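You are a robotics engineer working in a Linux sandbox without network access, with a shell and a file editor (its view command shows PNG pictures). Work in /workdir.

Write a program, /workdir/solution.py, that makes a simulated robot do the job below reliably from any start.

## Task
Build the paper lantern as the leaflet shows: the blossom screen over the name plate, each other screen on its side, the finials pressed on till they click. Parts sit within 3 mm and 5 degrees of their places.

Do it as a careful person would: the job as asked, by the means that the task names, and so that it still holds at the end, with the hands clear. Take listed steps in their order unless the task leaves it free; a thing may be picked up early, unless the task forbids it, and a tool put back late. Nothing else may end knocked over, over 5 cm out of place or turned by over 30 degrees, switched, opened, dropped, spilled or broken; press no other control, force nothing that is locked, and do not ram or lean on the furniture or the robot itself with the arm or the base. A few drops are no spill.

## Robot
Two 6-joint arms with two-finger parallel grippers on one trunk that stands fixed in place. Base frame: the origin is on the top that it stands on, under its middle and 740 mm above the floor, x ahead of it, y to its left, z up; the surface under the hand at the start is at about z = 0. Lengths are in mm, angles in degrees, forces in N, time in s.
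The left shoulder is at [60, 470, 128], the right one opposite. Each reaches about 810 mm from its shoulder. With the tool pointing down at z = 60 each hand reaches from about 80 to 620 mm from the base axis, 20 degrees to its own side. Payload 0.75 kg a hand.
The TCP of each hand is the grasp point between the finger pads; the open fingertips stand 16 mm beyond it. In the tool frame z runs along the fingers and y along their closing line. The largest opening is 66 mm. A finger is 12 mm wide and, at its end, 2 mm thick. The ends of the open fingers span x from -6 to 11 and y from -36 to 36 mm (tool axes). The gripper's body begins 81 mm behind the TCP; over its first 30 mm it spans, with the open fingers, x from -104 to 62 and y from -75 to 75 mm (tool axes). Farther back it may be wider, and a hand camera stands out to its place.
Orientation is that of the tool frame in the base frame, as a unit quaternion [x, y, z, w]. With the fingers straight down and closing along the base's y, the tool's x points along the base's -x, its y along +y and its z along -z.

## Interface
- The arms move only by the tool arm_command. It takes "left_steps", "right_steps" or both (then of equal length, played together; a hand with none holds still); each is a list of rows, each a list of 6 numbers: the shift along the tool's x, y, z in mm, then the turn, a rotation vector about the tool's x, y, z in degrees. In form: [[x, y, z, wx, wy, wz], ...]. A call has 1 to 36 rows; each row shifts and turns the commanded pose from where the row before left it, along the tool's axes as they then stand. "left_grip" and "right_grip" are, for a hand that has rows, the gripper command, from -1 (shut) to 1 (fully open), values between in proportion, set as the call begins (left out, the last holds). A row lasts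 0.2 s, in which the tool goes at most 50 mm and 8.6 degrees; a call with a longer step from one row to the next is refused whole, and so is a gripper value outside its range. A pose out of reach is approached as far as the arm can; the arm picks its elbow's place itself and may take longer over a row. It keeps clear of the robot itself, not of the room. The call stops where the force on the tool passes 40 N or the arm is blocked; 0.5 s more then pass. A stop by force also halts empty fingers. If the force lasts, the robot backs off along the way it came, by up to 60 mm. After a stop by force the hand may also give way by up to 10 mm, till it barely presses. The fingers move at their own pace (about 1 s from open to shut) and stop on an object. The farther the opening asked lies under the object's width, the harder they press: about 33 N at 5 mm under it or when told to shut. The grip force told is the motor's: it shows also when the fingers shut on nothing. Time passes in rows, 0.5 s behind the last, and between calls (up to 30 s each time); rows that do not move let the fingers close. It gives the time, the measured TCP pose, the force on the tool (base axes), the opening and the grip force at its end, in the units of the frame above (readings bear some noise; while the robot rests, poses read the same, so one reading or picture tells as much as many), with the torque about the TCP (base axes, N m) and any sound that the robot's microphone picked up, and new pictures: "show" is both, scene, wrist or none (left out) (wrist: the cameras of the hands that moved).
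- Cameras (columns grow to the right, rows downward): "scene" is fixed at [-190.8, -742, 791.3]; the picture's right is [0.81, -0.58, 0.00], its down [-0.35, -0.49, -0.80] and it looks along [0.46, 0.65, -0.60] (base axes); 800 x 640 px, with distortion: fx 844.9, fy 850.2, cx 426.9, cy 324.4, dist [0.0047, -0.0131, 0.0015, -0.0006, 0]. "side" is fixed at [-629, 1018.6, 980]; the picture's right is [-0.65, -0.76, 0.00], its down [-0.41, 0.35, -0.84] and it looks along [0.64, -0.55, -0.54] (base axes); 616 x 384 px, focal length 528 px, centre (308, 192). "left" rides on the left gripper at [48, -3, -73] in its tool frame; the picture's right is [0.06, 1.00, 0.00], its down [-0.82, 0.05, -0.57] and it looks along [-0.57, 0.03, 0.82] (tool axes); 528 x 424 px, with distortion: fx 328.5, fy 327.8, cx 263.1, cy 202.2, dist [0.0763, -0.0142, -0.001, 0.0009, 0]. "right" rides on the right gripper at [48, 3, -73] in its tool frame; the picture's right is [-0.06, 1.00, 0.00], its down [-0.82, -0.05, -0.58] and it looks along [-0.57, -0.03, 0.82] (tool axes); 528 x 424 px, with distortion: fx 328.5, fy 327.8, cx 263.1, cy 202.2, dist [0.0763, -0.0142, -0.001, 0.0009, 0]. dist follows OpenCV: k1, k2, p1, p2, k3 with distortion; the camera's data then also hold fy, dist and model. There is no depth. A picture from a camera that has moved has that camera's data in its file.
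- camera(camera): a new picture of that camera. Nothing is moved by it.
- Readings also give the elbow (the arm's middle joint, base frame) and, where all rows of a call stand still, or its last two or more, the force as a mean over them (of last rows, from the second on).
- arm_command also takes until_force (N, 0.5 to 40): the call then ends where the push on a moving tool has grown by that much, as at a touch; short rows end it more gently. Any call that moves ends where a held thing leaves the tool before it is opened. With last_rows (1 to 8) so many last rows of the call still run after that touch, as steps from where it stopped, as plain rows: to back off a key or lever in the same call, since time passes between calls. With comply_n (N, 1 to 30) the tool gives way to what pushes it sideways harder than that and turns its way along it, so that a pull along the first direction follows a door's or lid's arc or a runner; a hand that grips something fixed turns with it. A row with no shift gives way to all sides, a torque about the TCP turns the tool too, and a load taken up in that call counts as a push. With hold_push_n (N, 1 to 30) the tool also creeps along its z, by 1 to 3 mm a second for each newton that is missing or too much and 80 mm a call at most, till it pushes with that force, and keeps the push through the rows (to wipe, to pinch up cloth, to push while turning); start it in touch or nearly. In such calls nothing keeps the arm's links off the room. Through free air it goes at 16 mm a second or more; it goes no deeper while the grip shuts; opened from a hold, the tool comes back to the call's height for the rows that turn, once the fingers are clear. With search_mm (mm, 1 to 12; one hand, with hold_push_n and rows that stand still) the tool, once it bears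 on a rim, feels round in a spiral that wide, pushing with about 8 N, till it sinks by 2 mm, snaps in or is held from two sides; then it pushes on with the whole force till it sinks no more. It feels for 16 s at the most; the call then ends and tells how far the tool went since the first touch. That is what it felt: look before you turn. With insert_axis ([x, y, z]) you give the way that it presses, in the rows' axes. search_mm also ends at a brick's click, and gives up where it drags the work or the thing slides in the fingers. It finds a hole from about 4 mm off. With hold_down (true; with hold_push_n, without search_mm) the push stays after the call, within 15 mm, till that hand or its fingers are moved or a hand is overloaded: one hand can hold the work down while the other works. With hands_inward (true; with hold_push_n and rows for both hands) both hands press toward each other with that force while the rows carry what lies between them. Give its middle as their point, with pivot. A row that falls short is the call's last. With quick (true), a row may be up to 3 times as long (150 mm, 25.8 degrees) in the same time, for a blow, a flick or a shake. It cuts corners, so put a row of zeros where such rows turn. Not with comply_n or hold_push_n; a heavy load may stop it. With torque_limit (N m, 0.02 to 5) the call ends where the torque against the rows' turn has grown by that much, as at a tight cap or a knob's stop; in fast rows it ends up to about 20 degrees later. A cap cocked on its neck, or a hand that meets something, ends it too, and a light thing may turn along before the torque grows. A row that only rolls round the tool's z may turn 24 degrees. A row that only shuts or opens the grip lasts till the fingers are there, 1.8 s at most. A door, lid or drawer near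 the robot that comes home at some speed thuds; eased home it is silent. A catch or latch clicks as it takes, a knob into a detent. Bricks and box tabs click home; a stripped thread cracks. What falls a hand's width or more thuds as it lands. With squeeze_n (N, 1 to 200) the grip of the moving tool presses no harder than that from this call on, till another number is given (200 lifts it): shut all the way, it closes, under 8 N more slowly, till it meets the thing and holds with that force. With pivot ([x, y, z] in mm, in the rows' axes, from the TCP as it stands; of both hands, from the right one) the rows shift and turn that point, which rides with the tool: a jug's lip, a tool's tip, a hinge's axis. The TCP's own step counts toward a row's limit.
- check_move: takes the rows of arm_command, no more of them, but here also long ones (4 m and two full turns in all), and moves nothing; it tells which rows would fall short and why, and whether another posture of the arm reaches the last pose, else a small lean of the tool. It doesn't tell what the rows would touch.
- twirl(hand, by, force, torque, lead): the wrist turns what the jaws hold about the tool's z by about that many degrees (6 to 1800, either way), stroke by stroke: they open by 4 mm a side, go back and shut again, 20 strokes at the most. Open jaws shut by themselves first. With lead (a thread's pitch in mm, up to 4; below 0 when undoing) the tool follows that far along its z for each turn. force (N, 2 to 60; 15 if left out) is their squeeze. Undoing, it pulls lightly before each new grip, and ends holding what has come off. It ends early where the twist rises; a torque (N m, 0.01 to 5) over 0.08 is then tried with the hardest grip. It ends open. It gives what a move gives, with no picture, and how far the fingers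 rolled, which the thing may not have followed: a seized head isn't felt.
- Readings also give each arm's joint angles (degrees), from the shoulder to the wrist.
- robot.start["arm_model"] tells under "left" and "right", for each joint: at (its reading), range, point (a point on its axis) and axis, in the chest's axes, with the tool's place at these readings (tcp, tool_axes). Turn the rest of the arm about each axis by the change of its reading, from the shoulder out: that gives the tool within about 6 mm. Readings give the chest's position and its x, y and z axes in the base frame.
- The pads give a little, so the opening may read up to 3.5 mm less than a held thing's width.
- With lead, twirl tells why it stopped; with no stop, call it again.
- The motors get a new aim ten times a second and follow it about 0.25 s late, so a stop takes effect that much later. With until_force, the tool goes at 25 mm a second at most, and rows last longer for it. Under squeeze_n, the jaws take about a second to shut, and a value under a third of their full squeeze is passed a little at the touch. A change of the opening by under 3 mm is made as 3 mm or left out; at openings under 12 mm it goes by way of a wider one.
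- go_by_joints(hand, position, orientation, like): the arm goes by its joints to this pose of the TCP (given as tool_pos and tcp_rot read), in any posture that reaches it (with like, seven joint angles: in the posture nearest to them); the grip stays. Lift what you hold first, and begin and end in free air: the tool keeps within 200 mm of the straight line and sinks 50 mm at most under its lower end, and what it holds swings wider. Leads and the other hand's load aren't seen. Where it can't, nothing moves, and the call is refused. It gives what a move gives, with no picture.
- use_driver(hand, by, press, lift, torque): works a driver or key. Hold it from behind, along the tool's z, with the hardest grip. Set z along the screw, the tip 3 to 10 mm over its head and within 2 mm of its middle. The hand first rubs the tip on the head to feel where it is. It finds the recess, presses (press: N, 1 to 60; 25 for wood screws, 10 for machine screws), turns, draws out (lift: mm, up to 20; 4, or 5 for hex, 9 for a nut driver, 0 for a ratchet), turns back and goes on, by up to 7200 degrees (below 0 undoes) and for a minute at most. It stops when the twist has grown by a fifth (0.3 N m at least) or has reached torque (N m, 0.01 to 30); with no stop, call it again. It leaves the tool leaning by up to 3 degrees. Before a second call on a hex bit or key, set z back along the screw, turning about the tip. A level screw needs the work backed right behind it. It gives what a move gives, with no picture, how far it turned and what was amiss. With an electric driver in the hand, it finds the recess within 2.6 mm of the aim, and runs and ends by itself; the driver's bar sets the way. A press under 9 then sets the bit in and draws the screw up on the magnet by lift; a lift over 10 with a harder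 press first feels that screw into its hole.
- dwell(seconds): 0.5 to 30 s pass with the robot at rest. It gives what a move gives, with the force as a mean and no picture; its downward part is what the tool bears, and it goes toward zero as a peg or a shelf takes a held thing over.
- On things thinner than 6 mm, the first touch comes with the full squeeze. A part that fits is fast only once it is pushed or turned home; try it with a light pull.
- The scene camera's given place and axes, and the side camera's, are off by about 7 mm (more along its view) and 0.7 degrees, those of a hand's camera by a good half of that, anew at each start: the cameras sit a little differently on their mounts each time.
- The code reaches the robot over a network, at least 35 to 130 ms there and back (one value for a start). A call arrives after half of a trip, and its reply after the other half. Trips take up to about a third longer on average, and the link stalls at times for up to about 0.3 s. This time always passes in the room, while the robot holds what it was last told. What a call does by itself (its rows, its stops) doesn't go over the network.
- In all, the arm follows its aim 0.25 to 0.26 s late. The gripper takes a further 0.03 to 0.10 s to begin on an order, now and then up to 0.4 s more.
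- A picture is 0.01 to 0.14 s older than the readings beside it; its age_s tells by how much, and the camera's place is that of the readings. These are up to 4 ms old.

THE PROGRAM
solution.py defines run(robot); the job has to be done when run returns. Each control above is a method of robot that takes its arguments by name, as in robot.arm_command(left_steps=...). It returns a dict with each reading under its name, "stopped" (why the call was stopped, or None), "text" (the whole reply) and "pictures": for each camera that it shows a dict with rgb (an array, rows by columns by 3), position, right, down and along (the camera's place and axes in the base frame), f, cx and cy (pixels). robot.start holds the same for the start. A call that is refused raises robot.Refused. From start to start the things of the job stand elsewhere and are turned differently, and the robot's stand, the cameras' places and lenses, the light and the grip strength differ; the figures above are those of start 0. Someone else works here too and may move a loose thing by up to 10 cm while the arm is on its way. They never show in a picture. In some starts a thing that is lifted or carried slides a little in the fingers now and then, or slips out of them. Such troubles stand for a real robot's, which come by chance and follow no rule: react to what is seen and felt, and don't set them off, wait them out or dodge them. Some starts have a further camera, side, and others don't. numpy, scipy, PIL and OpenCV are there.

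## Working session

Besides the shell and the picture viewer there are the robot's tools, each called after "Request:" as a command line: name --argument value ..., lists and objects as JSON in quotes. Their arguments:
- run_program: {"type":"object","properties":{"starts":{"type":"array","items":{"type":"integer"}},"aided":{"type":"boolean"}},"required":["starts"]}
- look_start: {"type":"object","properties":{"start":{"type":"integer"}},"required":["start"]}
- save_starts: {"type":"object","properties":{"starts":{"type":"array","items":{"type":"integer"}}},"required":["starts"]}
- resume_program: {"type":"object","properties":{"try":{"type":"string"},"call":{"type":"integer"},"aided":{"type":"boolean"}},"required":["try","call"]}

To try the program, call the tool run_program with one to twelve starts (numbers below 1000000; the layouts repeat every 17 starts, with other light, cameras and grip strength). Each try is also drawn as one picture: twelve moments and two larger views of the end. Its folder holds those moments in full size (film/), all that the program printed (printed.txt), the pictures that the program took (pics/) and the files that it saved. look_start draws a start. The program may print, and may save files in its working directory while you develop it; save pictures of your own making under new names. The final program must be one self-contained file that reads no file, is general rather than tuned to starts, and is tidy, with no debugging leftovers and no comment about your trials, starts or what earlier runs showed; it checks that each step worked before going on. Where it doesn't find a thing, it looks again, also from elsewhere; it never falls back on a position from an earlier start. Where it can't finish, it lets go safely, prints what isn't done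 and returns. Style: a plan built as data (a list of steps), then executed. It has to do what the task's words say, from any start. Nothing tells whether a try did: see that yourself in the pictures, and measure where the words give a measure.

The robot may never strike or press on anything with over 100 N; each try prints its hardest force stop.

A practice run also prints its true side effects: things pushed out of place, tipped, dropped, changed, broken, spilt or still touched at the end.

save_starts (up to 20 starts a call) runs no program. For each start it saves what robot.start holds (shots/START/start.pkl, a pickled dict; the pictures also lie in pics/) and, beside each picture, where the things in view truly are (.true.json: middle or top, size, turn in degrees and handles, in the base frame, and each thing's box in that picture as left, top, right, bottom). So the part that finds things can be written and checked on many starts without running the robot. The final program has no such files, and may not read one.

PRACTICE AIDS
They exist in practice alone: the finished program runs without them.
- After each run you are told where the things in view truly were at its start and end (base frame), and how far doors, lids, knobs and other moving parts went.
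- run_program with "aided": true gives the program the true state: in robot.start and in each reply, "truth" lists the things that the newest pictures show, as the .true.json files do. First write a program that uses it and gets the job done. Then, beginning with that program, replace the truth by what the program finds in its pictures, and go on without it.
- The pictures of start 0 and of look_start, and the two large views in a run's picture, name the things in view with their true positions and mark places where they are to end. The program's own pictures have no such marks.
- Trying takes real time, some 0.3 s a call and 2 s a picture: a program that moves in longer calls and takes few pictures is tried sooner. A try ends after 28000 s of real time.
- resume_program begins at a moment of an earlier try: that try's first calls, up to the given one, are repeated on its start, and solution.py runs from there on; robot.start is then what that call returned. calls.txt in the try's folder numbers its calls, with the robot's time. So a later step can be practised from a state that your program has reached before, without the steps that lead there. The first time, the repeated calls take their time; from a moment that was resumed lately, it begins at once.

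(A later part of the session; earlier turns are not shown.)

Request:
run_program --starts '[129,130,131,132,133,136]' --aided true

```text
start 129: the program ran to its end; ended at 1294 s after 726 calls; force stops 0; side effects: none; picture: runs/033_start129/film.png
truly, at the start (base frame, mm): lantern base middle [173.0, 97.0, 54.0], turned -100.0 degrees; grooved post middle [185.0, 342.0, 81.0], turned -90.0 degrees; grooved post middle [245.0, 342.0, 81.0], turned 0.0 degrees; grooved post middle [185.0, 287.0, 81.0], turned -90.0 degrees; grooved post middle [245.0, 287.0, 81.0], turned 180.0 degrees; pink blossom screen middle [250.0, -95.0, 59.0], turned -90.0 degrees; green bamboo screen middle [150.0, -95.0, 59.0], turned -90.0 degrees; red leaf screen middle [300.0, -95.0, 59.0], turned -90.0 degrees; blue snowflake screen middle [200.0, -95.0, 59.0], turned -90.0 degrees; crown frame middle [390.0, 316.0, 16.0], turned -101.0 degrees; finial middle [79.0, -204.0, 16.0], turned -158.0 degrees; finial middle [155.0, -204.0, 16.0], turned -178.0 degrees; finial middle [167.0, -249.0, 16.0], turned -172.0 degrees; finial middle [327.0, -307.0, 16.0], turned -144.0 degrees; lantern leaflet middle [609.0, 540.0, 133.0], turned -90.0 degrees
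truly, at the end (base frame, mm): lantern base middle [173.0, 97.0, 54.0], turned -100.0 degrees; grooved post middle [122.0, 168.0, 93.0], turned -100.0 degrees; grooved post middle [101.0, 46.0, 93.0], turned -10.0 degrees; grooved post middle [245.0, 146.0, 93.0], turned 170.0 degrees; grooved post middle [223.0, 25.0, 93.0], turned 80.0 degrees; pink blossom screen middle [111.0, 107.0, 88.0], turned -100.0 degrees; green bamboo screen middle [161.0, 35.0, 88.0], turned 170.0 degrees; red leaf screen middle [234.0, 85.0, 88.0], turned -100.0 degrees; blue snowflake screen middle [183.0, 158.0, 88.0], turned 170.0 degrees; crown frame middle [173.0, 96.0, 150.0], turned 170.0 degrees; finial middle [245.0, 146.0, 172.0], turned 142.0 degrees; finial middle [122.0, 168.0, 172.0], turned 107.0 degrees; finial middle [223.0, 25.0, 172.0], turned 165.0 degrees; finial middle [101.0, 46.0, 172.0], turned -151.0 degrees; lantern leaflet middle [609.0, 540.0, 133.0], turned -90.0 degrees
set a post at corner 1: injected drop
set a finial on pin 3: injected drop
set a finial on pin 3: injected drop
The lantern is built.

start 130: the program ran to its end; ended at 1712 s after 892 calls; force stops 0; side effects: none; picture: runs/033_start130/film.png
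truly, at the start (base frame, mm): lantern base middle [211.0, 52.0, 54.0], turned -87.0 degrees; grooved post middle [185.0, 292.0, 81.0], turned -90.0 degrees; grooved post middle [245.0, 292.0, 81.0], turned 0.0 degrees; grooved post middle [185.0, 237.0, 81.0], turned -90.0 degrees; grooved post middle [245.0, 237.0, 81.0], turned 180.0 degrees; pink blossom screen middle [250.0, -145.0, 59.0], turned -90.0 degrees; green bamboo screen middle [150.0, -145.0, 59.0], turned -90.0 degrees; red leaf screen middle [300.0, -145.0, 59.0], turned -90.0 degrees; blue snowflake screen middle [200.0, -145.0, 59.0], turned -90.0 degrees; crown frame middle [391.0, 254.0, 16.0], turned -86.0 degrees; finial middle [328.0, -251.0, 16.0], turned -154.0 degrees; finial middle [143.0, -364.0, 16.0], turned -163.0 degrees; finial middle [389.0, -146.0, 16.0], turned 165.0 degrees; finial middle [179.0, -274.0, 16.0], turned 170.0 degrees
truly, at the end (base frame, mm): lantern base middle [248.0, 52.0, 54.0], turned -86.0 degrees; grooved post middle [305.0, 118.0, 93.0], turned -176.0 degrees; grooved post middle [191.0, -15.0, 93.0], turned 4.0 degrees; grooved post middle [181.0, 109.0, 93.0], turned -86.0 degrees; grooved post middle [218.0, 175.0, 10.0], turned -99.0 degrees; pink blossom screen middle [186.0, 47.0, 88.0], turned -85.0 degrees; green bamboo screen middle [254.0, -10.0, 88.0], turned 5.0 degrees; red leaf screen middle [309.0, 56.0, 88.0], turned -86.0 degrees; blue snowflake screen middle [243.0, 114.0, 88.0], turned 4.0 degrees; crown frame middle [248.0, 51.0, 150.0], turned -176.0 degrees; finial middle [181.0, 109.0, 172.0], turned 89.0 degrees; finial middle [319.0, -6.0, 172.0], turned -147.0 degrees; finial middle [509.0, -2.0, 11.0], turned 37.0 degrees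; finial middle [191.0, -15.0, 172.0], turned 49.0 degrees; lantern leaflet middle [609.0, 490.0, 133.0], turned -90.0 degrees
set a post at corner 1: injected drop
lay on the crown: injected drop
set a finial on pin 3: injected drop
press home the finial on pin 4: the left arm did not get through: stopped in row 1 (left hand): the held thing left the tool; the commanded pose is now the measured one
press home the finial on pin 4: the left arm did not get through: stopped in row 3 (left hand): the held thing left the tool; the commanded pose is now the measured one
set a finial on pin 1: the finial is not where it was
press home the finial on pin 1: the finial has not clicked
press home the finial on pin 1: the finial has not clicked
press home the finial on pin 1: the finial has not clicked
press home the finial on pin 1: the finial is not on its pin
press home the finial on pin 1: the finial is not on its pin
press home the finial on pin 1: the finial is not on its pin
press home the finial on pin 1: the finial is not on its pin
Not done: press home the finial on pin 1; look over the finials; set a finial on pin 2; press home the finial on pin 2; check the lantern

start 131: the program ran to its end; ended at 1316 s after 789 calls; force stops 0; side effects: none; picture: runs/033_start131/film.png
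truly, at the start (base frame, mm): lantern base middle [194.0, 72.0, 54.0], turned -80.0 degrees; grooved post middle [185.0, 293.0, 81.0], turned -90.0 degrees; grooved post middle [245.0, 292.0, 81.0], turned 0.0 degrees; grooved post middle [185.0, 238.0, 81.0], turned -90.0 degrees; grooved post middle [245.0, 238.0, 81.0], turned 180.0 degrees; pink blossom screen middle [250.0, -145.0, 59.0], turned -90.0 degrees; green bamboo screen middle [150.0, -145.0, 59.0], turned -90.0 degrees; red leaf screen middle [300.0, -145.0, 59.0], turned -90.0 degrees; blue snowflake screen middle [200.0, -145.0, 59.0], turned -90.0 degrees; crown frame middle [390.0, 285.0, 16.0], turned -93.0 degrees; finial middle [97.0, -182.0, 16.0], turned -170.0 degrees; finial middle [216.0, -292.0, 16.0], turned -159.0 degrees; finial middle [403.0, -146.0, 16.0], turned -177.0 degrees; finial middle [335.0, -282.0, 16.0], turned 159.0 degrees
truly, at the end (base frame, mm): lantern base middle [194.0, 72.0, 54.0], turned -80.0 degrees; grooved post middle [245.0, 144.0, 93.0], turned -170.0 degrees; grooved post middle [123.0, 123.0, 93.0], turned -80.0 degrees; grooved post middle [144.0, 1.0, 93.0], turned 10.0 degrees; grooved post middle [266.0, 22.0, 93.0], turned 100.0 degrees; pink blossom screen middle [133.0, 61.0, 88.0], turned -80.0 degrees; green bamboo screen middle [205.0, 11.0, 88.0], turned -170.0 degrees; red leaf screen middle [256.0, 83.0, 88.0], turned -80.0 degrees; blue snowflake screen middle [184.0, 134.0, 88.0], turned -170.0 degrees; crown frame middle [195.0, 72.0, 150.0], turned -170.0 degrees; finial middle [245.0, 144.0, 172.0], turned 88.0 degrees; finial middle [123.0, 123.0, 172.0], turned -176.0 degrees; finial middle [144.0, 1.0, 172.0], turned 148.0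 degrees; finial middle [266.0, 22.0, 172.0], turned 174.0 degrees; lantern leaflet middle [593.0, 489.0, 133.0], turned -89.0 degrees
slide in the snowflake screen: injected drop
lay on the crown: injected drop
set a finial on pin 3: injected drop
set a finial on pin 3: injected drop
press home the finial on pin 3: the left arm did not get through: stopped in row 2 (left hand): the held thing left the tool; the commanded pose is now the measured one
press home the finial on pin 4: the left arm did not get through: stopped in row 2 (left hand): the held thing left the tool; the commanded pose is now the measured one
press home the finial on pin 1: the left arm did not get through: stopped in row 2 (left hand): the held thing left the tool; the commanded pose is now the measured one
check the lantern: a post is not in its place
check the lantern: a post is not in its place
check the lantern: a post is not in its place
The lantern is built.

start 132: the program ran to its end; ended at 529 s after 271 calls; force stops 0; side effects: none; picture: runs/033_start132/film.png
truly, at the start (base frame, mm): lantern base middle [216.0, 116.0, 54.0], turned -103.0 degrees; grooved post middle [185.0, 343.0, 81.0], turned -90.0 degrees; grooved post middle [245.0, 342.0, 81.0], turned 0.0 degrees; grooved post middle [185.0, 288.0, 81.0], turned -90.0 degrees; grooved post middle [245.0, 288.0, 81.0], turned 180.0 degrees; pink blossom screen middle [250.0, -95.0, 59.0], turned -90.0 degrees; green bamboo screen middle [150.0, -95.0, 59.0], turned -90.0 degrees; red leaf screen middle [300.0, -95.0, 59.0], turned -90.0 degrees; blue snowflake screen middle [200.0, -95.0, 59.0], turned -90.0 degrees; crown frame middle [407.0, 327.0, 16.0], turned -94.0 degrees; finial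 middle [115.0, -140.0, 16.0], turned 170.0 degrees; finial middle [146.0, -305.0, 16.0], turned -164.0 degrees; finial middle [133.0, -183.0, 16.0], turned 166.0 degrees; finial middle [354.0, -193.0, 16.0], turned 168.0 degrees; lantern leaflet middle [606.0, 518.0, 133.0], turned -90.0 degrees
truly, at the end (base frame, mm): lantern base middle [216.0, 116.0, 54.0], turned -103.0 degrees; grooved post middle [290.0, 163.0, 93.0], turned 167.0 degrees; grooved post middle [263.0, 42.0, 93.0], turned 77.0 degrees; grooved post middle [142.0, 69.0, 93.0], turned -12.0 degrees; grooved post middle [301.0, 13.0, 25.0], turned 90.0 degrees; pink blossom screen middle [250.0, -95.0, 59.0], turned -90.0 degrees; green bamboo screen middle [150.0, -95.0, 59.0], turned -90.0 degrees; red leaf screen middle [303.0, -94.0, 59.0], turned -90.0 degrees; blue snowflake screen middle [200.0, -95.0, 59.0], turned -90.0 degrees; crown frame middle [407.0, 327.0, 16.0], turned -94.0 degrees; finial middle [115.0, -140.0, 16.0], turned 170.0 degrees; finial middle [146.0, -305.0, 16.0], turned -164.0 degrees; finial middle [133.0, -183.0, 16.0], turned 166.0 degrees; finial middle [354.0, -193.0, 16.0], turned 168.0 degrees; lantern leaflet middle [606.0, 518.0, 133.0], turned -90.0 degrees
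set a post at corner 1: injected drop
set a post at corner 1: something is in the way of the post
set a post at corner 1: something is in the way of the post
set a post at corner 1: the post does not go in
set a post at corner 1: the post does not go in
set a post at corner 1: the post does not go in
set a post at corner 3: sees no way to take the post
set a post at corner 3: sees no way to take the post
set a post at corner 3: sees no way to take the post
set a post at corner 3: sees no way to take the post
set a post at corner 3: sees no way to take the post
set a post at corner 3: sees no way to take the post
set a post at corner 3: sees no way to take the post
Not done: set a post at corner 3; slide in the snowflake screen; slide in the leaf screen; slide in the blossom screen; slide in the bamboo screen; lay on the crown; look over the finials; set a finial on pin 3; press home the finial on pin 3; look over the finials; set a finial on pin 4; press home the finial on pin 4; look over the finials; set a finial on pin 1; press home the finial on pin 1; look over the finials; set a finial on pin 2; press home the finial on pin 2; check the lantern

start 133: the program ran to its end; ended at 1302 s after 758 calls; force stops 0; side effects: none; picture: runs/033_start133/film.png
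truly, at the start (base frame, mm): lantern base middle [223.0, 117.0, 54.0], turned -105.0 degrees; grooved post middle [185.0, 342.0, 81.0], turned -90.0 degrees; grooved post middle [245.0, 342.0, 81.0], turned 0.0 degrees; grooved post middle [185.0, 287.0, 81.0], turned -90.0 degrees; grooved post middle [245.0, 287.0, 81.0], turned 180.0 degrees; pink blossom screen middle [250.0, -95.0, 59.0], turned -90.0 degrees; green bamboo screen middle [150.0, -95.0, 59.0], turned -90.0 degrees; red leaf screen middle [300.0, -95.0, 59.0], turned -90.0 degrees; blue snowflake screen middle [200.0, -95.0, 59.0], turned -90.0 degrees; crown frame middle [397.0, 334.0, 16.0], turned -88.0 degrees; finial middle [108.0, -238.0, 16.0], turned 172.0 degrees; finial middle [335.0, -170.0, 16.0], turned -164.0 degrees; finial middle [301.0, -227.0, 16.0], turned 156.0 degrees; finial middle [396.0, -267.0, 16.0], turned -169.0 degrees; lantern leaflet middle [609.0, 540.0, 133.0], turned -90.0 degrees
truly, at the end (base frame, mm): lantern base middle [223.0, 117.0, 54.0], turned -105.0 degrees; grooved post middle [179.0, 193.0, 93.0], turned -105.0 degrees; grooved post middle [147.0, 74.0, 93.0], turned -15.0 degrees; grooved post middle [299.0, 161.0, 93.0], turned 164.0 degrees; grooved post middle [267.0, 41.0, 93.0], turned 75.0 degrees; pink blossom screen middle [163.0, 133.0, 88.0], turned -105.0 degrees; green bamboo screen middle [206.0, 58.0, 88.0], turned 164.0 degrees; red leaf screen middle [283.0, 100.0, 88.0], turned -106.0 degrees; blue snowflake screen middle [239.0, 177.0, 88.0], turned -15.0 degrees; crown frame middle [223.0, 117.0, 150.0], turned -106.0 degrees; finial middle [180.0, 193.0, 172.0], turned 138.0 degrees; finial middle [147.0, 74.0, 172.0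], turned -161.0 degrees; finial middle [285.0, -244.0, 11.0], turned 134.0 degrees; finial middle [368.0, -3.0, 16.0], turned -48.0 degrees; lantern leaflet middle [609.0, 540.0, 133.0], turned -90.0 degrees
lay on the crown: injected drop
set a finial on pin 3: injected drop
set a finial on pin 3: injected drop
set a finial on pin 3: injected drop
set a finial on pin 1: the finial is not where it was
set a finial on pin 1: the finial does not go in
set a finial on pin 1: the finial does not go in
set a finial on pin 1: the finial does not go in
set a finial on pin 1: the finial does not go in
set a finial on pin 1: the finial does not go in
set a finial on pin 1: the finial does not go in
Not done: set a finial on pin 1; press home the finial on pin 1; look over the finials; set a finial on pin 2; press home the finial on pin 2; check the lantern

start 136: the program ran to its end; ended at 1274 s after 737 calls; force stops 0; side effects: none; picture: runs/033_start136/film.png
truly, at the start (base frame, mm): lantern base middle [178.0, 100.0, 54.0], turned -102.0 degrees; grooved post middle [185.0, 342.0, 81.0], turned -90.0 degrees; grooved post middle [245.0, 342.0, 81.0], turned 0.0 degrees; grooved post middle [185.0, 287.0, 81.0], turned -90.0 degrees; grooved post middle [245.0, 287.0, 81.0], turned 180.0 degrees; pink blossom screen middle [250.0, -95.0, 59.0], turned -90.0 degrees; green bamboo screen middle [150.0, -95.0, 59.0], turned -90.0 degrees; red leaf screen middle [300.0, -95.0, 59.0], turned -90.0 degrees; blue snowflake screen middle [200.0, -95.0, 59.0], turned -90.0 degrees; crown frame middle [377.0, 334.0, 16.0], turned -68.0 degrees; finial middle [84.0, -112.0, 16.0], turned 144.0 degrees; finial middle [92.0, -251.0, 16.0],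 turned 173.0 degrees; finial middle [188.0, -207.0, 16.0], turned 150.0 degrees; finial middle [174.0, -293.0, 16.0], turned 179.0 degrees; lantern leaflet middle [609.0, 540.0, 133.0], turned -90.0 degrees
truly, at the end (base frame, mm): lantern base middle [178.0, 100.0, 54.0], turned -102.0 degrees; grooved post middle [130.0, 174.0, 93.0], turned -102.0 degrees; grooved post middle [104.0, 53.0, 93.0], turned -12.0 degrees; grooved post middle [252.0, 148.0, 93.0], turned 168.0 degrees; grooved post middle [226.0, 27.0, 93.0], turned 78.0 degrees; pink blossom screen middle [117.0, 114.0, 88.0], turned -102.0 degrees; green bamboo screen middle [165.0, 40.0, 88.0], turned 168.0 degrees; red leaf screen middle [239.0, 88.0, 88.0], turned -103.0 degrees; blue snowflake screen middle [191.0, 161.0, 88.0], turned 168.0 degrees; crown frame middle [178.0, 100.0, 150.0], turned 168.0 degrees; finial middle [104.0, 53.0, 172.0], turned 18.0 degrees; finial middle [130.0, 174.0, 172.0], turned 100.0 degrees; finial middle [226.0, 27.0, 172.0], turned 32.0 degrees; finial middle [252.0, 148.0, 172.0], turned 33.0 degrees; lantern leaflet middle [609.0, 540.0, 133.0], turned -90.0 degrees
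lay on the crown: injected drop
set a finial on pin 3: injected drop
set a finial on pin 3: injected drop
press home the finial on pin 1: the left arm did not get through: stopped in row 3 (left hand): the held thing left the tool; the commanded pose is now the measured one
set a finial on pin 2: the finial is not where it was
The lantern is built.
```

```bash
cd /workdir && cp tmp/sol031.py solution.py && wc -l src/*.py tmp/sol031.py && cat src/*.py > tmp/cur.py && diff tmp/sol031.py tmp/cur.py | wc -l
```

```text
   176 src/a_geom.py
    91 src/b_parts.py
   347 src/c_vision.py
   273 src/d_arm.py
   114 src/e_find.py
   326 src/f_bench.py
   432 src/g_build.py
    61 src/h_plan.py
  1776 tmp/sol031.py
  3596 total
183
```

```bash
cd /workdir && cat src/g_build.py src/h_plan.py
```

```text
# ---------------------------------------------------------------- taking and putting

def finial_grasp(yaw, tilt, depth, rest=UPRIGHT):
    """A grasp of the dome of a finial that rests as given; the dome's middle lies depth beyond the grasp point."""
    return inverse(rest) @ hand_pose(apply(rest, FINIAL_BALL * Z), yaw, tilt) @ shift(-1.5, 0, -depth)


# grasps, lying: hand poses in the part's axes, for when it stands and when it lies
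# width, opening: finger gaps; symmetry: the turn after which the part is alike
# lift: how far it is drawn straight out; stages: heights over its seat at which it meets something, highest first
Handling = namedtuple("Handling", "grasps lying width opening symmetry lift stages")
HANDLING = {
    "post": Handling(
        [hand_pose((0, 0, 108), yaw, tilt) for yaw in range(0, 360, 90) for tilt in (0, 8, -8, 16, -16, 24, -24)],
        [hand_pose((0, 0, 104), yaw, tilt) @ shift(z=-8) for yaw in range(0, 360, 90) for tilt in (45, -45, 55, -55)],
        20, 36, 360, 25, [TENON]),
    "crown": Handling(
        [turn(Z, side) @ hand_pose((0, CROWN_BAR, 15), yaw, tilt)
         for side in range(0, 360, 90) for yaw in (0, 180) for tilt in (0, 12)],
        [], 28.7, 44, 90, 25, [POST_TOP - POST_BODY]),
    "finial": Handling(
        [finial_grasp(yaw, tilt, 5) for yaw in range(0, 360, 20) for tilt in (0, 10, -10, 20, -20, 30)],
        [finial_grasp(yaw, tilt, 8 + abs(tilt) / 24, RESTS["finial"][1])
         for yaw in (0, 180, 28, -28, 152, -152) for tilt in (0, 18, -18, 35, -35)],
        22.8, 38, 20, 25, [POST_TOP - POST_BODY - CROWN_TOP]),
    **dict.fromkeys(SCREENS, Handling(
        [turn(Z, yaw) @ hand_pose((-along, 0, SCREEN_HEIGHT - 2), 0, tilt)
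         for yaw in (0, 180) for along in (18, 28) for tilt in (10, 18, 26, 34, 42)],
        [], 6, 26, 180, 30, [POST_TOP - TENON, POST_BODY - TENON])),
}
LAMP_HOLDER = Handling([hand_pose((0, 0, BASE_TOP + 19.5), yaw) for yaw in range(0, 360, 30)],
                       [], 47.6, OPEN, 360, 70, [0])
# the fingertips on a finial's dome, on either side of its spike
PRESSING = Handling([hand_pose((0, 0, 42), yaw) @ shift(-2.4) for yaw in range(0, 360, 30)], [], 12, 12, 30, 45, [0])
BETWEEN_ARMS = np.array([360.0, 15.0])                  # where both hands reach the table with ease
MOST_PUSH = 30.0                                        # N, on a finial

# host: what the part is put on, or None for the table; seat: the part's pose there
Move = namedtuple("Move", "cost arm part grasp host seat", defaults=[None] * 5)


def is_lying(part):
    return lean(part.pose) > 45


def on(host, seat):
    return seat if host is None else host.pose @ seat


class Builder(Bench):
    """The steps of the job."""

    def __init__(self, robot):
        super().__init__(robot)
        self.mounted, self.brought, self.move, self.origin, self.base_goal = {}, set(), None, None, None

    def loose(self, name):
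        return [part for part in self.named(name) if part not in self.mounted]

    # ---- choosing a move

    def awkwardness(self, arm, hand, rise, opening, part, strictness):
        """What speaks against bringing the hand down to this pose, true to it over the last rise."""
        strain = max(arm.strain(hand), arm.strain(up(hand, rise)))
        if strain > 18:
            return np.inf
        points = np.vstack([apply(up(hand, height), arm.body(opening)) for height in range(0, 121, 15)])
        room = min(self.room(points, part), cdist(points[:, :2], [arm.shoulder[:2]]).min() - FOOT_RADIUS,
                   self.room(arm.bulk(arm.nearest(hand, READY))[0], part) - LINK_RADIUS + 10)
        swing, _, bend, _, pitch, roll = arm.nearest(up(hand, rise), READY)
        cramp = (2 * max(0, swing - 73) + max(0, pitch - 105)) / 20
        crowding = 6 * max(0, 6 - room) if room > -2 else np.inf
        return strictness * (strain + cramp) + crowding + max(0, 55 - bend) / 3 + abs(roll) / 30

    def better_move(self, best, arm, part, host, seats, detour=0):
        """The easiest way for arm to bring part to one of the seats, unless the best move so far is easier."""
        handling, costs = HANDLING[part.name], {}

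        def putting(hand):
            key = (np.round(hand, 2) + 0.0).tobytes()
            if key not in costs:
                rise = handling.stages[-1] + 14
                costs[key] = self.awkwardness(arm, hand, rise, handling.opening, part, 12)
            return costs[key]

        for grasp in sorted(handling.lying if is_lying(part) else handling.grasps, key=lambda grasp: -lean(grasp)):
            askew = abs(grasp[2, 1]) > 0.1          # the part will turn as the fingers shut: a last resort
            cost = detour + (180 - lean(part.pose @ grasp)) / 3 + self.whim()
            cost += (np.inf if host else 100) if askew else 0
            if cost < best.cost:
                cost += self.awkwardness(arm, part.pose @ grasp, handling.lift, handling.opening, part, 2)
            if cost < best.cost:
                seat = min(seats, key=lambda seat: putting(on(host, seat) @ grasp))
                cost += putting(on(host, seat) @ grasp)
                if cost < best.cost:
                    best = Move(cost, arm, part, grasp, host, seat)
        return best

    def base_cost(self, place, seats, limit):
        """How awkward the screens would be to put in with the base at place; limit at the most."""
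        now, self.base.local, cost = self.base.local, place, 0.0
        for name, seat in seats.items():
            (screen,) = self.named(name)
            cost += self.better_move(Move(limit - cost), self.left, screen, self.base, [seat, seat @ turn(Z, 180)]).cost
        self.base.local = now
        return cost

    def handy_base_place(self, seats):
        """Where to slide the base, by 4 cm at the most, if a screen's seat is hard to reach."""
        start = best = self.base.pose
        least = self.base_cost(start, seats, 1000)
        rim = self.base.shape.edges[::4, :3] * [1, 1, 0] + 30 * Z
        for distance, direction in itertools.product((25, 40), range(0, 360, 15)) if least > 110 else []:
            place = pose(apply(turn(Z, direction), distance * X)) @ start
            if self.room(apply(place, rim), self.base) > 21:
                cost = self.base_cost(place, seats, least)
                if cost < least - 3:
                    best, least = place, cost
        return best

    def free_spot(self, part):
        """The place on the table, clear of low things and well clear of high ones, that both hands reach best."""
        spots = (BETWEEN_ARMS + offset for offset in itertools.product(range(-120, 101, 10), range(-90, 91, 10)))
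        spots = sorted(spots, key=lambda spot: 3 * self.whim() + max(
            length(spot - arm.shoulder[:2]) for arm in self.arms))
        return shift(*max(spots, key=lambda spot: min(0, self.room(np.array([[*spot, 45]]), part) - 46,
                                                      self.room(np.array([[*spot, 150]]), part) - 90)))

    def next_move(self, name, host, seat):
        """Straight to the seat if that is easy, else by way of a place from which it is."""
        parts = [part for part in self.loose(name) if part.known]
        parts = [part for part in parts if part.parent is host] or parts
        turns = [turn(Z, degrees) for degrees in range(0, 360, HANDLING[name].symmetry)]
        best = Move(np.inf)
        for part in parts:
            if part.parent or (part in self.brought if name == "finial" else not is_lying(part)):
                best = self.better_move(best, self.left, part, host, [seat @ T for T in turns])
        if best.arm is None and name == "post":     # a fallen post is stood in its rack again
            seats = [hole @ turn(Z, degrees) for hole in RACK_HOLES for degrees in range(0, 360, 90)]
            for part in filter(is_lying, parts):
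                best = self.better_move(best, self.left, part, *self.named("post rack"), seats)
        if best.arm is None and name == "finial":   # a finial is stood between the arms, or laid there more handily
            for (rest, detour), part, arm in itertools.product(zip(RESTS[name], (0, 80)), parts, self.arms[::-1]):
                if is_lying(part) or rest is UPRIGHT:
                    seats = [spot @ T @ rest for spot in [self.free_spot(part)] for T in turns]
                    best = self.better_move(best, arm, part, None, seats, detour)
        if best.arm is None:
            raise Trouble(f"sees no way to take the {name}")
        return best

    # ---- taking

    def holds(self, arm, handling):
        return handling.width - 3.8 < arm.gap < handling.width + 2.5

    def confirm(self, part, planned):
        """Make sure that the last look showed part where and as the move was planned."""
        if part.known and part.parent is None and part.name == "finial" and self.seen[part].share < 0.7:
            self.recheck(part)
        unclear = part.known and self.seen[part].share < 0.4
        if unclear and part.parent:
            self.allow_for(part.parent, 25)
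        elif unclear:
            self.lose(part)
        if unclear or not part.known or length(step_between(planned, part.pose)) > 15:
            raise Trouble(f"the {part.name} is not where it was")

    def close_on(self, arm, part, grasp, handling):
        """Come down on a part, guided by the hand's camera, and shut the fingers."""
        planned = part.pose
        self.go(arm, up(part.pose @ grasp, 75), handling.opening)
        self.look(arm)
        if self.seen[part].expected > 12 or not part.known:
            self.confirm(part, planned)
        arm.ease(up(part.pose @ grasp, 38), 12)
        self.look(arm)
        self.confirm(part, planned)
        for tolerance in (3, 4, 5):
            for height in (20, 8, 0):
                arm.ease(up(part.pose @ grasp, height), 4 + height / 4, free=height > 0)
            if length(apply(part.pose @ grasp, (0, 0, 0)) - arm.hand.place) < tolerance:
                break
        arm.set_gap(0)
        if not self.holds(arm, handling):
            arm.set_gap(handling.opening)
            raise Trouble(f"the fingers missed the {part.name}")

    def take(self, move):
        _, arm, part, grasp, _, _ = move
        handling = HANDLING[part.name]
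        self.close_on(arm, part, grasp, handling)
        self.move, self.origin, arm.load = move, (part.parent, part.local), part
        self.votes = {thing: votes for thing, votes in self.votes.items() if thing not in (part, move.host)}
        offset = step_between(arm.hand.pose, part.pose @ grasp) * [1, 0, 1, 0, 1, 0]
        self.world.hang(part, arm.hand, step_pose(offset) @ inverse(grasp))
        self.world.loosen(part, (1, 0.6, 1, 1.5, 1.5, 1.2), grasp)
        arm.ease(up(arm.hand.pose, handling.lift), 6, free=False)
        self.look(arm)

    # ---- putting

    def hand_over(self, arm, host, seat, height):
        """The hand's pose with its load that high over the seat."""
        if not self.holds(arm, HANDLING[arm.load.name]):
            raise Trouble(f"the {arm.load.name} has slipped out")
        return up(on(host, seat) @ inverse(arm.load.local), height)

    def overhang(self, arm, host, seat):
        """How high over its seat the load is left if the fingertips are to stay over the level of its foot."""
        foot = apply(on(host, seat), arm.load.shape.corners)[:, 2].min()
        return foot + 1 - apply(self.hand_over(arm, host, seat, 0), arm.body(arm.gap))[:, 2].min()

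    def let_go(self, arm, host, local, spread):
        part = arm.load
        arm.set_gap(HANDLING[part.name].opening)
        self.world.hang(part, host, local)
        self.world.slide(part, spread)
        arm.load = self.move = None
        arm.ease(up(arm.hand.pose, 55), 10, free=False)

    def put_down(self, arm, host, seat):
        self.go(arm, self.hand_over(arm, host, seat, 38))
        self.look(arm)
        end = max(-1, self.overhang(arm, host, seat))
        for height in (27, 15, 7, 2.5, 0):
            arm.ease(self.hand_over(arm, host, seat, end + height), free=height > 0)
        self.let_go(arm, host, seat, 1.5 * FLAT)
        self.look(arm)

    def insert(self, arm, host, seat):
        """Lower what arm holds into its seat, watched by both hands' cameras."""
        part, watcher = arm.load, arm.partner
        stages = HANDLING[part.name].stages

        def bring(height, **options):
            arm.ease(self.hand_over(arm, host, seat, height), **options)

        def miss():
            return step_between(on(host, seat), part.pose)

        self.go(arm, self.hand_over(arm, host, seat, stages[0] + 30))
        self.watch(watcher, up(on(host, seat), stages[-1])[:3, 3], FROM_THE_SIDE,
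                   on(host, seat)[:3, 0] if part.name in SCREENS else None, stages[0] + 30)
        self.allow_for(part, 6)
        self.look(arm, watcher)
        for stage in stages:
            for tolerance in (1.1, 1.3, 1.6):       # the joints follow best on a steady way down
                bring(stage + 17)
                for height in (10, 4):
                    bring(stage + height)
                    self.look(arm, watcher)
                    if miss()[2] > stage + height + 8:
                        raise Trouble(f"something is in the way of the {part.name}")
                if length(miss()[:2]) < tolerance:
                    break
        rest = 2 if part.name == "finial" else 0    # till it is pressed home
        end = max(rest, self.overhang(arm, host, seat)) if rest else 0
        entry = max(stages[-1] - 8, end)
        for number, height in enumerate(np.linspace(entry, end, int((entry - end + 15) / 16) + 1)):
            bring(height, free=False)
            if miss()[2] > height + 3:
                bring(height - 5, free=False)
            if miss()[2] > height + 4.5 or length(miss()[:2]) > 6:
                raise Trouble(f"the {part.name} does not go in")
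            if number % 3 == 0 and height > 4:
                self.look(arm, watcher)
        self.let_go(arm, host, up(seat, rest), 1.5 * SEATED)
        for neighbour in self.mounted:
            self.allow_for(neighbour, 6)
        self.look(arm, watcher)

    def push(self, arm, part, seat):
        """Set the fingertips on a finial and push harder and harder, up to its click or the most that is safe."""
        touch = min(PRESSING.grasps, key=lambda touch: self.whim() + self.awkwardness(
            arm, on(self.crown, seat) @ touch, PRESSING.lift, PRESSING.opening, part, 12))
        self.go(arm, up(on(self.crown, seat) @ touch, PRESSING.lift), PRESSING.opening)
        for height in (26, 15, 8):
            self.look(arm, arm.partner)
            arm.ease(up(on(self.crown, seat) @ touch, height))
        if not self.sits(part, self.crown, seat):
            raise Trouble("the finial is not on its pin")
        start = arm.aim

        def lower(depth, pace):
            arm.follow([arm.nearest(up(arm.tool(start), -depth), start)], pace)

        for depth in np.arange(10, 70, 2.5):
            lower(depth, 2.6)
            if "snap" in arm.heard or arm.force[2] > MOST_PUSH:
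                break
        lower(5 + depth / 2, 10)                    # ease off, then open wide so that the dome cannot be caught
        arm.set_gap(HANDLING["finial"].opening)
        arm.ease(up(arm.hand.pose, 50), 10, free=False)

    def sits(self, part, host, seat):
        """Whether the last look bears out that part is in that seat."""
        miss = step_between(on(host, seat), part.pose)
        return (part.known and self.seen[part].evidence > -0.15 * self.seen[part].expected - 5
                and length(miss[:2]) < 3 and abs(miss[2]) < 4 and length(miss[3:5]) < 5)

    def accept(self, name, host, seat):
        """Count the part that was last put on host as mounted, if it sits well."""
        for part in (part for part in self.loose(name) if part.parent is host):
            if self.sits(part, host, seat):
                self.mounted[part] = host, seat
                return True
            self.allow_for(part, 60)
        return False

    # ---- the steps

    def survey(self):
        """Find the large things and see how the base and the posts are turned."""
        large = self.named("screen rack", "post rack", "crown")
        self.find_base()
        self.search(large, LOOKOUTS)
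        for thing in large:
            if not thing.known:
                raise Trouble(f"cannot find the {thing.name}")
        self.orient(self.named("post"))

    def find_base(self):
        self.search([self.base], LOOKOUTS)
        if not self.base.known:
            raise Trouble("cannot find the base")
        self.orient([self.base])

    def slide_base(self, seats):
        """Slide the base a little by its lamp holder, if the left hand cannot reach all its sides."""
        arm, base = self.left, self.base
        goal = self.handy_base_place(seats) if self.base_goal is None else self.base_goal
        if length(goal[:3, 3] - base.place) < 10:
            return
        grasp = min(LAMP_HOLDER.grasps, key=lambda grasp: self.whim() + sum(
            self.awkwardness(arm, T @ grasp, 70, OPEN, base, 2) for T in (base.pose, goal)))
        self.close_on(arm, base, grasp, LAMP_HOLDER)
        self.base_goal = goal
        start = arm.hand.place
        try:
            arm.drag(goal[:3, 3] - base.place)
        finally:
            self.world.hang(base, None, pose((arm.hand.place - start) * [1, 1, 0]) @ base.pose, 4 * FLAT)
            arm.set_gap(OPEN)
        arm.ease(up(arm.hand.pose, 75), 10, free=False)
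        self.look(arm)
        self.find_base()
        if length(goal[:3, 3] - base.place) > 10:
            raise Trouble("the base has not followed the hand")

    def look_over(self, name):
        """Check where the loose parts of a kind are now, and search for those that are missing."""
        parts = self.loose(name)
        places = [part.middle for part in parts if part.known]
        if places:
            self.look_at(np.mean(places, 0), FROM_ABOVE)
        for part in parts:
            spots = sorted([part.place[:2], *LOOKOUTS], key=lambda spot: length(spot - part.place[:2]))
            self.search([part], spots, (0,) if any(other.known for other in parts) else (0, 60, -60))

    def mount(self, name, host_name, seat):
        """Bring a part of that name to its seat, in several moves if need be."""
        (host,) = self.named(host_name)
        if self.setbacks and self.move is None:
            self.look_over(name)
            if any(part.parent is host for part in self.loose(name)):
                self.watch(self.right, up(on(host, seat), HANDLING[name].stages[-1])[:3, 3], FROM_THE_SIDE)
                self.look(*self.arms)
                if self.accept(name, host, seat):
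                    return
        for _ in range(4):
            if self.move is None:
                self.take(self.next_move(name, host, seat))
            _, arm, part, _, bearer, goal = self.move
            (self.insert if bearer else self.put_down)(arm, bearer, goal)
            if bearer is host:
                self.world.spin(part, inverse(goal) @ seat)
                break
            self.brought.add(part)
            if name in MARKS:
                self.votes[part] = np.zeros(4)
                self.orient([part])
        if not self.accept(name, host, seat):
            raise Trouble(f"the {name} is not in its seat")

    def press_home(self, seat):
        """Press a finial that rests on its pin till it clicks."""
        arm = self.left
        (part,) = [part for part, (_, place) in self.mounted.items() if place is seat]
        if not self.setbacks:
            arm.heard = ""
        if "snap" not in arm.heard:
            self.push(arm, part, seat)
        if "snap" not in arm.heard:
            raise Trouble("the finial has not clicked")
        self.world.hang(part, self.crown, seat, 0.6 * SEATED)

    def inspect(self):
        """Look at the lantern from both sides."""
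        for arm in self.arms:
            self.watch(arm, self.base.place + 120 * Z, Stance(0, 30, 310))
        for part, (host, seat) in self.mounted.items():
            self.world.hang(part, host, seat, SEATED)
        self.look(*self.arms)
        for part, (host, seat) in self.mounted.items():
            if not self.sits(part, host, seat):
                raise Trouble(f"a {part.name} is not in its place")

    def recover(self):
        """After a setback: note what has left the fingers and lift the hands out of the work."""
        self.setbacks += 1
        for arm in self.arms:
            arm.set_gap(None if arm.load else min(arm.gap + 10, OPEN))
            if arm.load and not self.holds(arm, HANDLING[arm.load.name]):
                arm.set_gap(HANDLING[arm.load.name].opening)
                self.haunts[arm.load] = [place for place in (self.origin, self.move[-2:]) if place[0]]
                self.lose(arm.load)
                arm.load = self.move = None
            if self.room(apply(arm.hand.pose, arm.outline())) < 25:
                arm.ease(up(arm.hand.pose, 30), 8, free=False)
        if not self.is_oriented(self.base):
            self.find_base()

    def stand_back(self):
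        """Put back what is still held, or failing that set it on the table, and draw both arms away."""
        for arm in self.arms:
            if arm.load and self.setbacks < 3:
                self.put_down(arm, *self.origin)
            elif arm.load:
                self.put_down(arm, None, self.free_spot(arm.load) @ turn(Z, heading(arm.load.pose)))
            self.park(arm)


# ---------------------------------------------------------------- the plan

Step = namedtuple("Step", "title action arguments")
POST_FOOT = BASE_TOP - TENON
ATTEMPTS = 7


def post_step(corner):
    """The grooves of a post face along the two sides that meet at its corner."""
    seat = shift(*CORNERS[corner], POST_FOOT) @ turn(Z, 180 + 90 * corner)
    return Step(f"set a post at corner {corner + 1}", Builder.mount, ("post", "base", seat))


def screen_seat(side):
    """Sides are named as seen from the name plate."""
    quarter = ("right", "back", "left", "front").index(side)
    return turn(Z, 90 * quarter) @ shift(CORNERS[0][0], 0, BASE_TOP) @ turn(Z, 90)


def finial_steps(corner):
    seat = shift(*CORNERS[corner], CROWN_TOP)
    return [Step("look over the finials", Builder.look_over, ("finial",)),
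            Step(f"set a finial on pin {corner + 1}", Builder.mount, ("finial", "crown", seat)),
            Step(f"press home the finial on pin {corner + 1}", Builder.press_home, (seat,))]


SCREEN_SEATS = {"snowflake screen": screen_seat("left"), "leaf screen": screen_seat("back"),
                "blossom screen": screen_seat("front"), "bamboo screen": screen_seat("right")}
PLAN = [
    Step("find the parts", Builder.survey, ()),
    Step("bring the base within reach", Builder.slide_base, (SCREEN_SEATS,)),
    *(post_step(corner) for corner in (0, 3, 1, 2)),
    *(Step(f"slide in the {name}", Builder.mount, (name, "base", seat)) for name, seat in SCREEN_SEATS.items()),
    Step("lay on the crown", Builder.mount, ("crown", "base", shift(z=POST_FOOT + POST_BODY))),
    *(step for corner in (2, 3, 0, 1) for step in finial_steps(corner)),
    Step("check the lantern", Builder.inspect, ()),
]


def carry_out(builder, step, setbacks):
    """Try a step till it has worked; tells whether it has."""
    builder.setbacks = 0
    for attempt in range(ATTEMPTS):
        try:
            if attempt:
                builder.recover()
            step.action(builder, *step.arguments)
            return True
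        except setbacks as trouble:
            print(f"{step.title}: {trouble}")
    return False


def run(robot):
    builder, setbacks = Builder(robot), (Trouble, robot.Refused, ValueError)
    left_to_do = list(itertools.dropwhile(lambda step: carry_out(builder, step, setbacks), PLAN))
    last = Step("draw the hands clear", Builder.stand_back, ())
    left_to_do += [] if carry_out(builder, last, setbacks) else [last]
    print("Not done: " + "; ".join(step.title for step in left_to_do) if left_to_do else "The lantern is built.")
```

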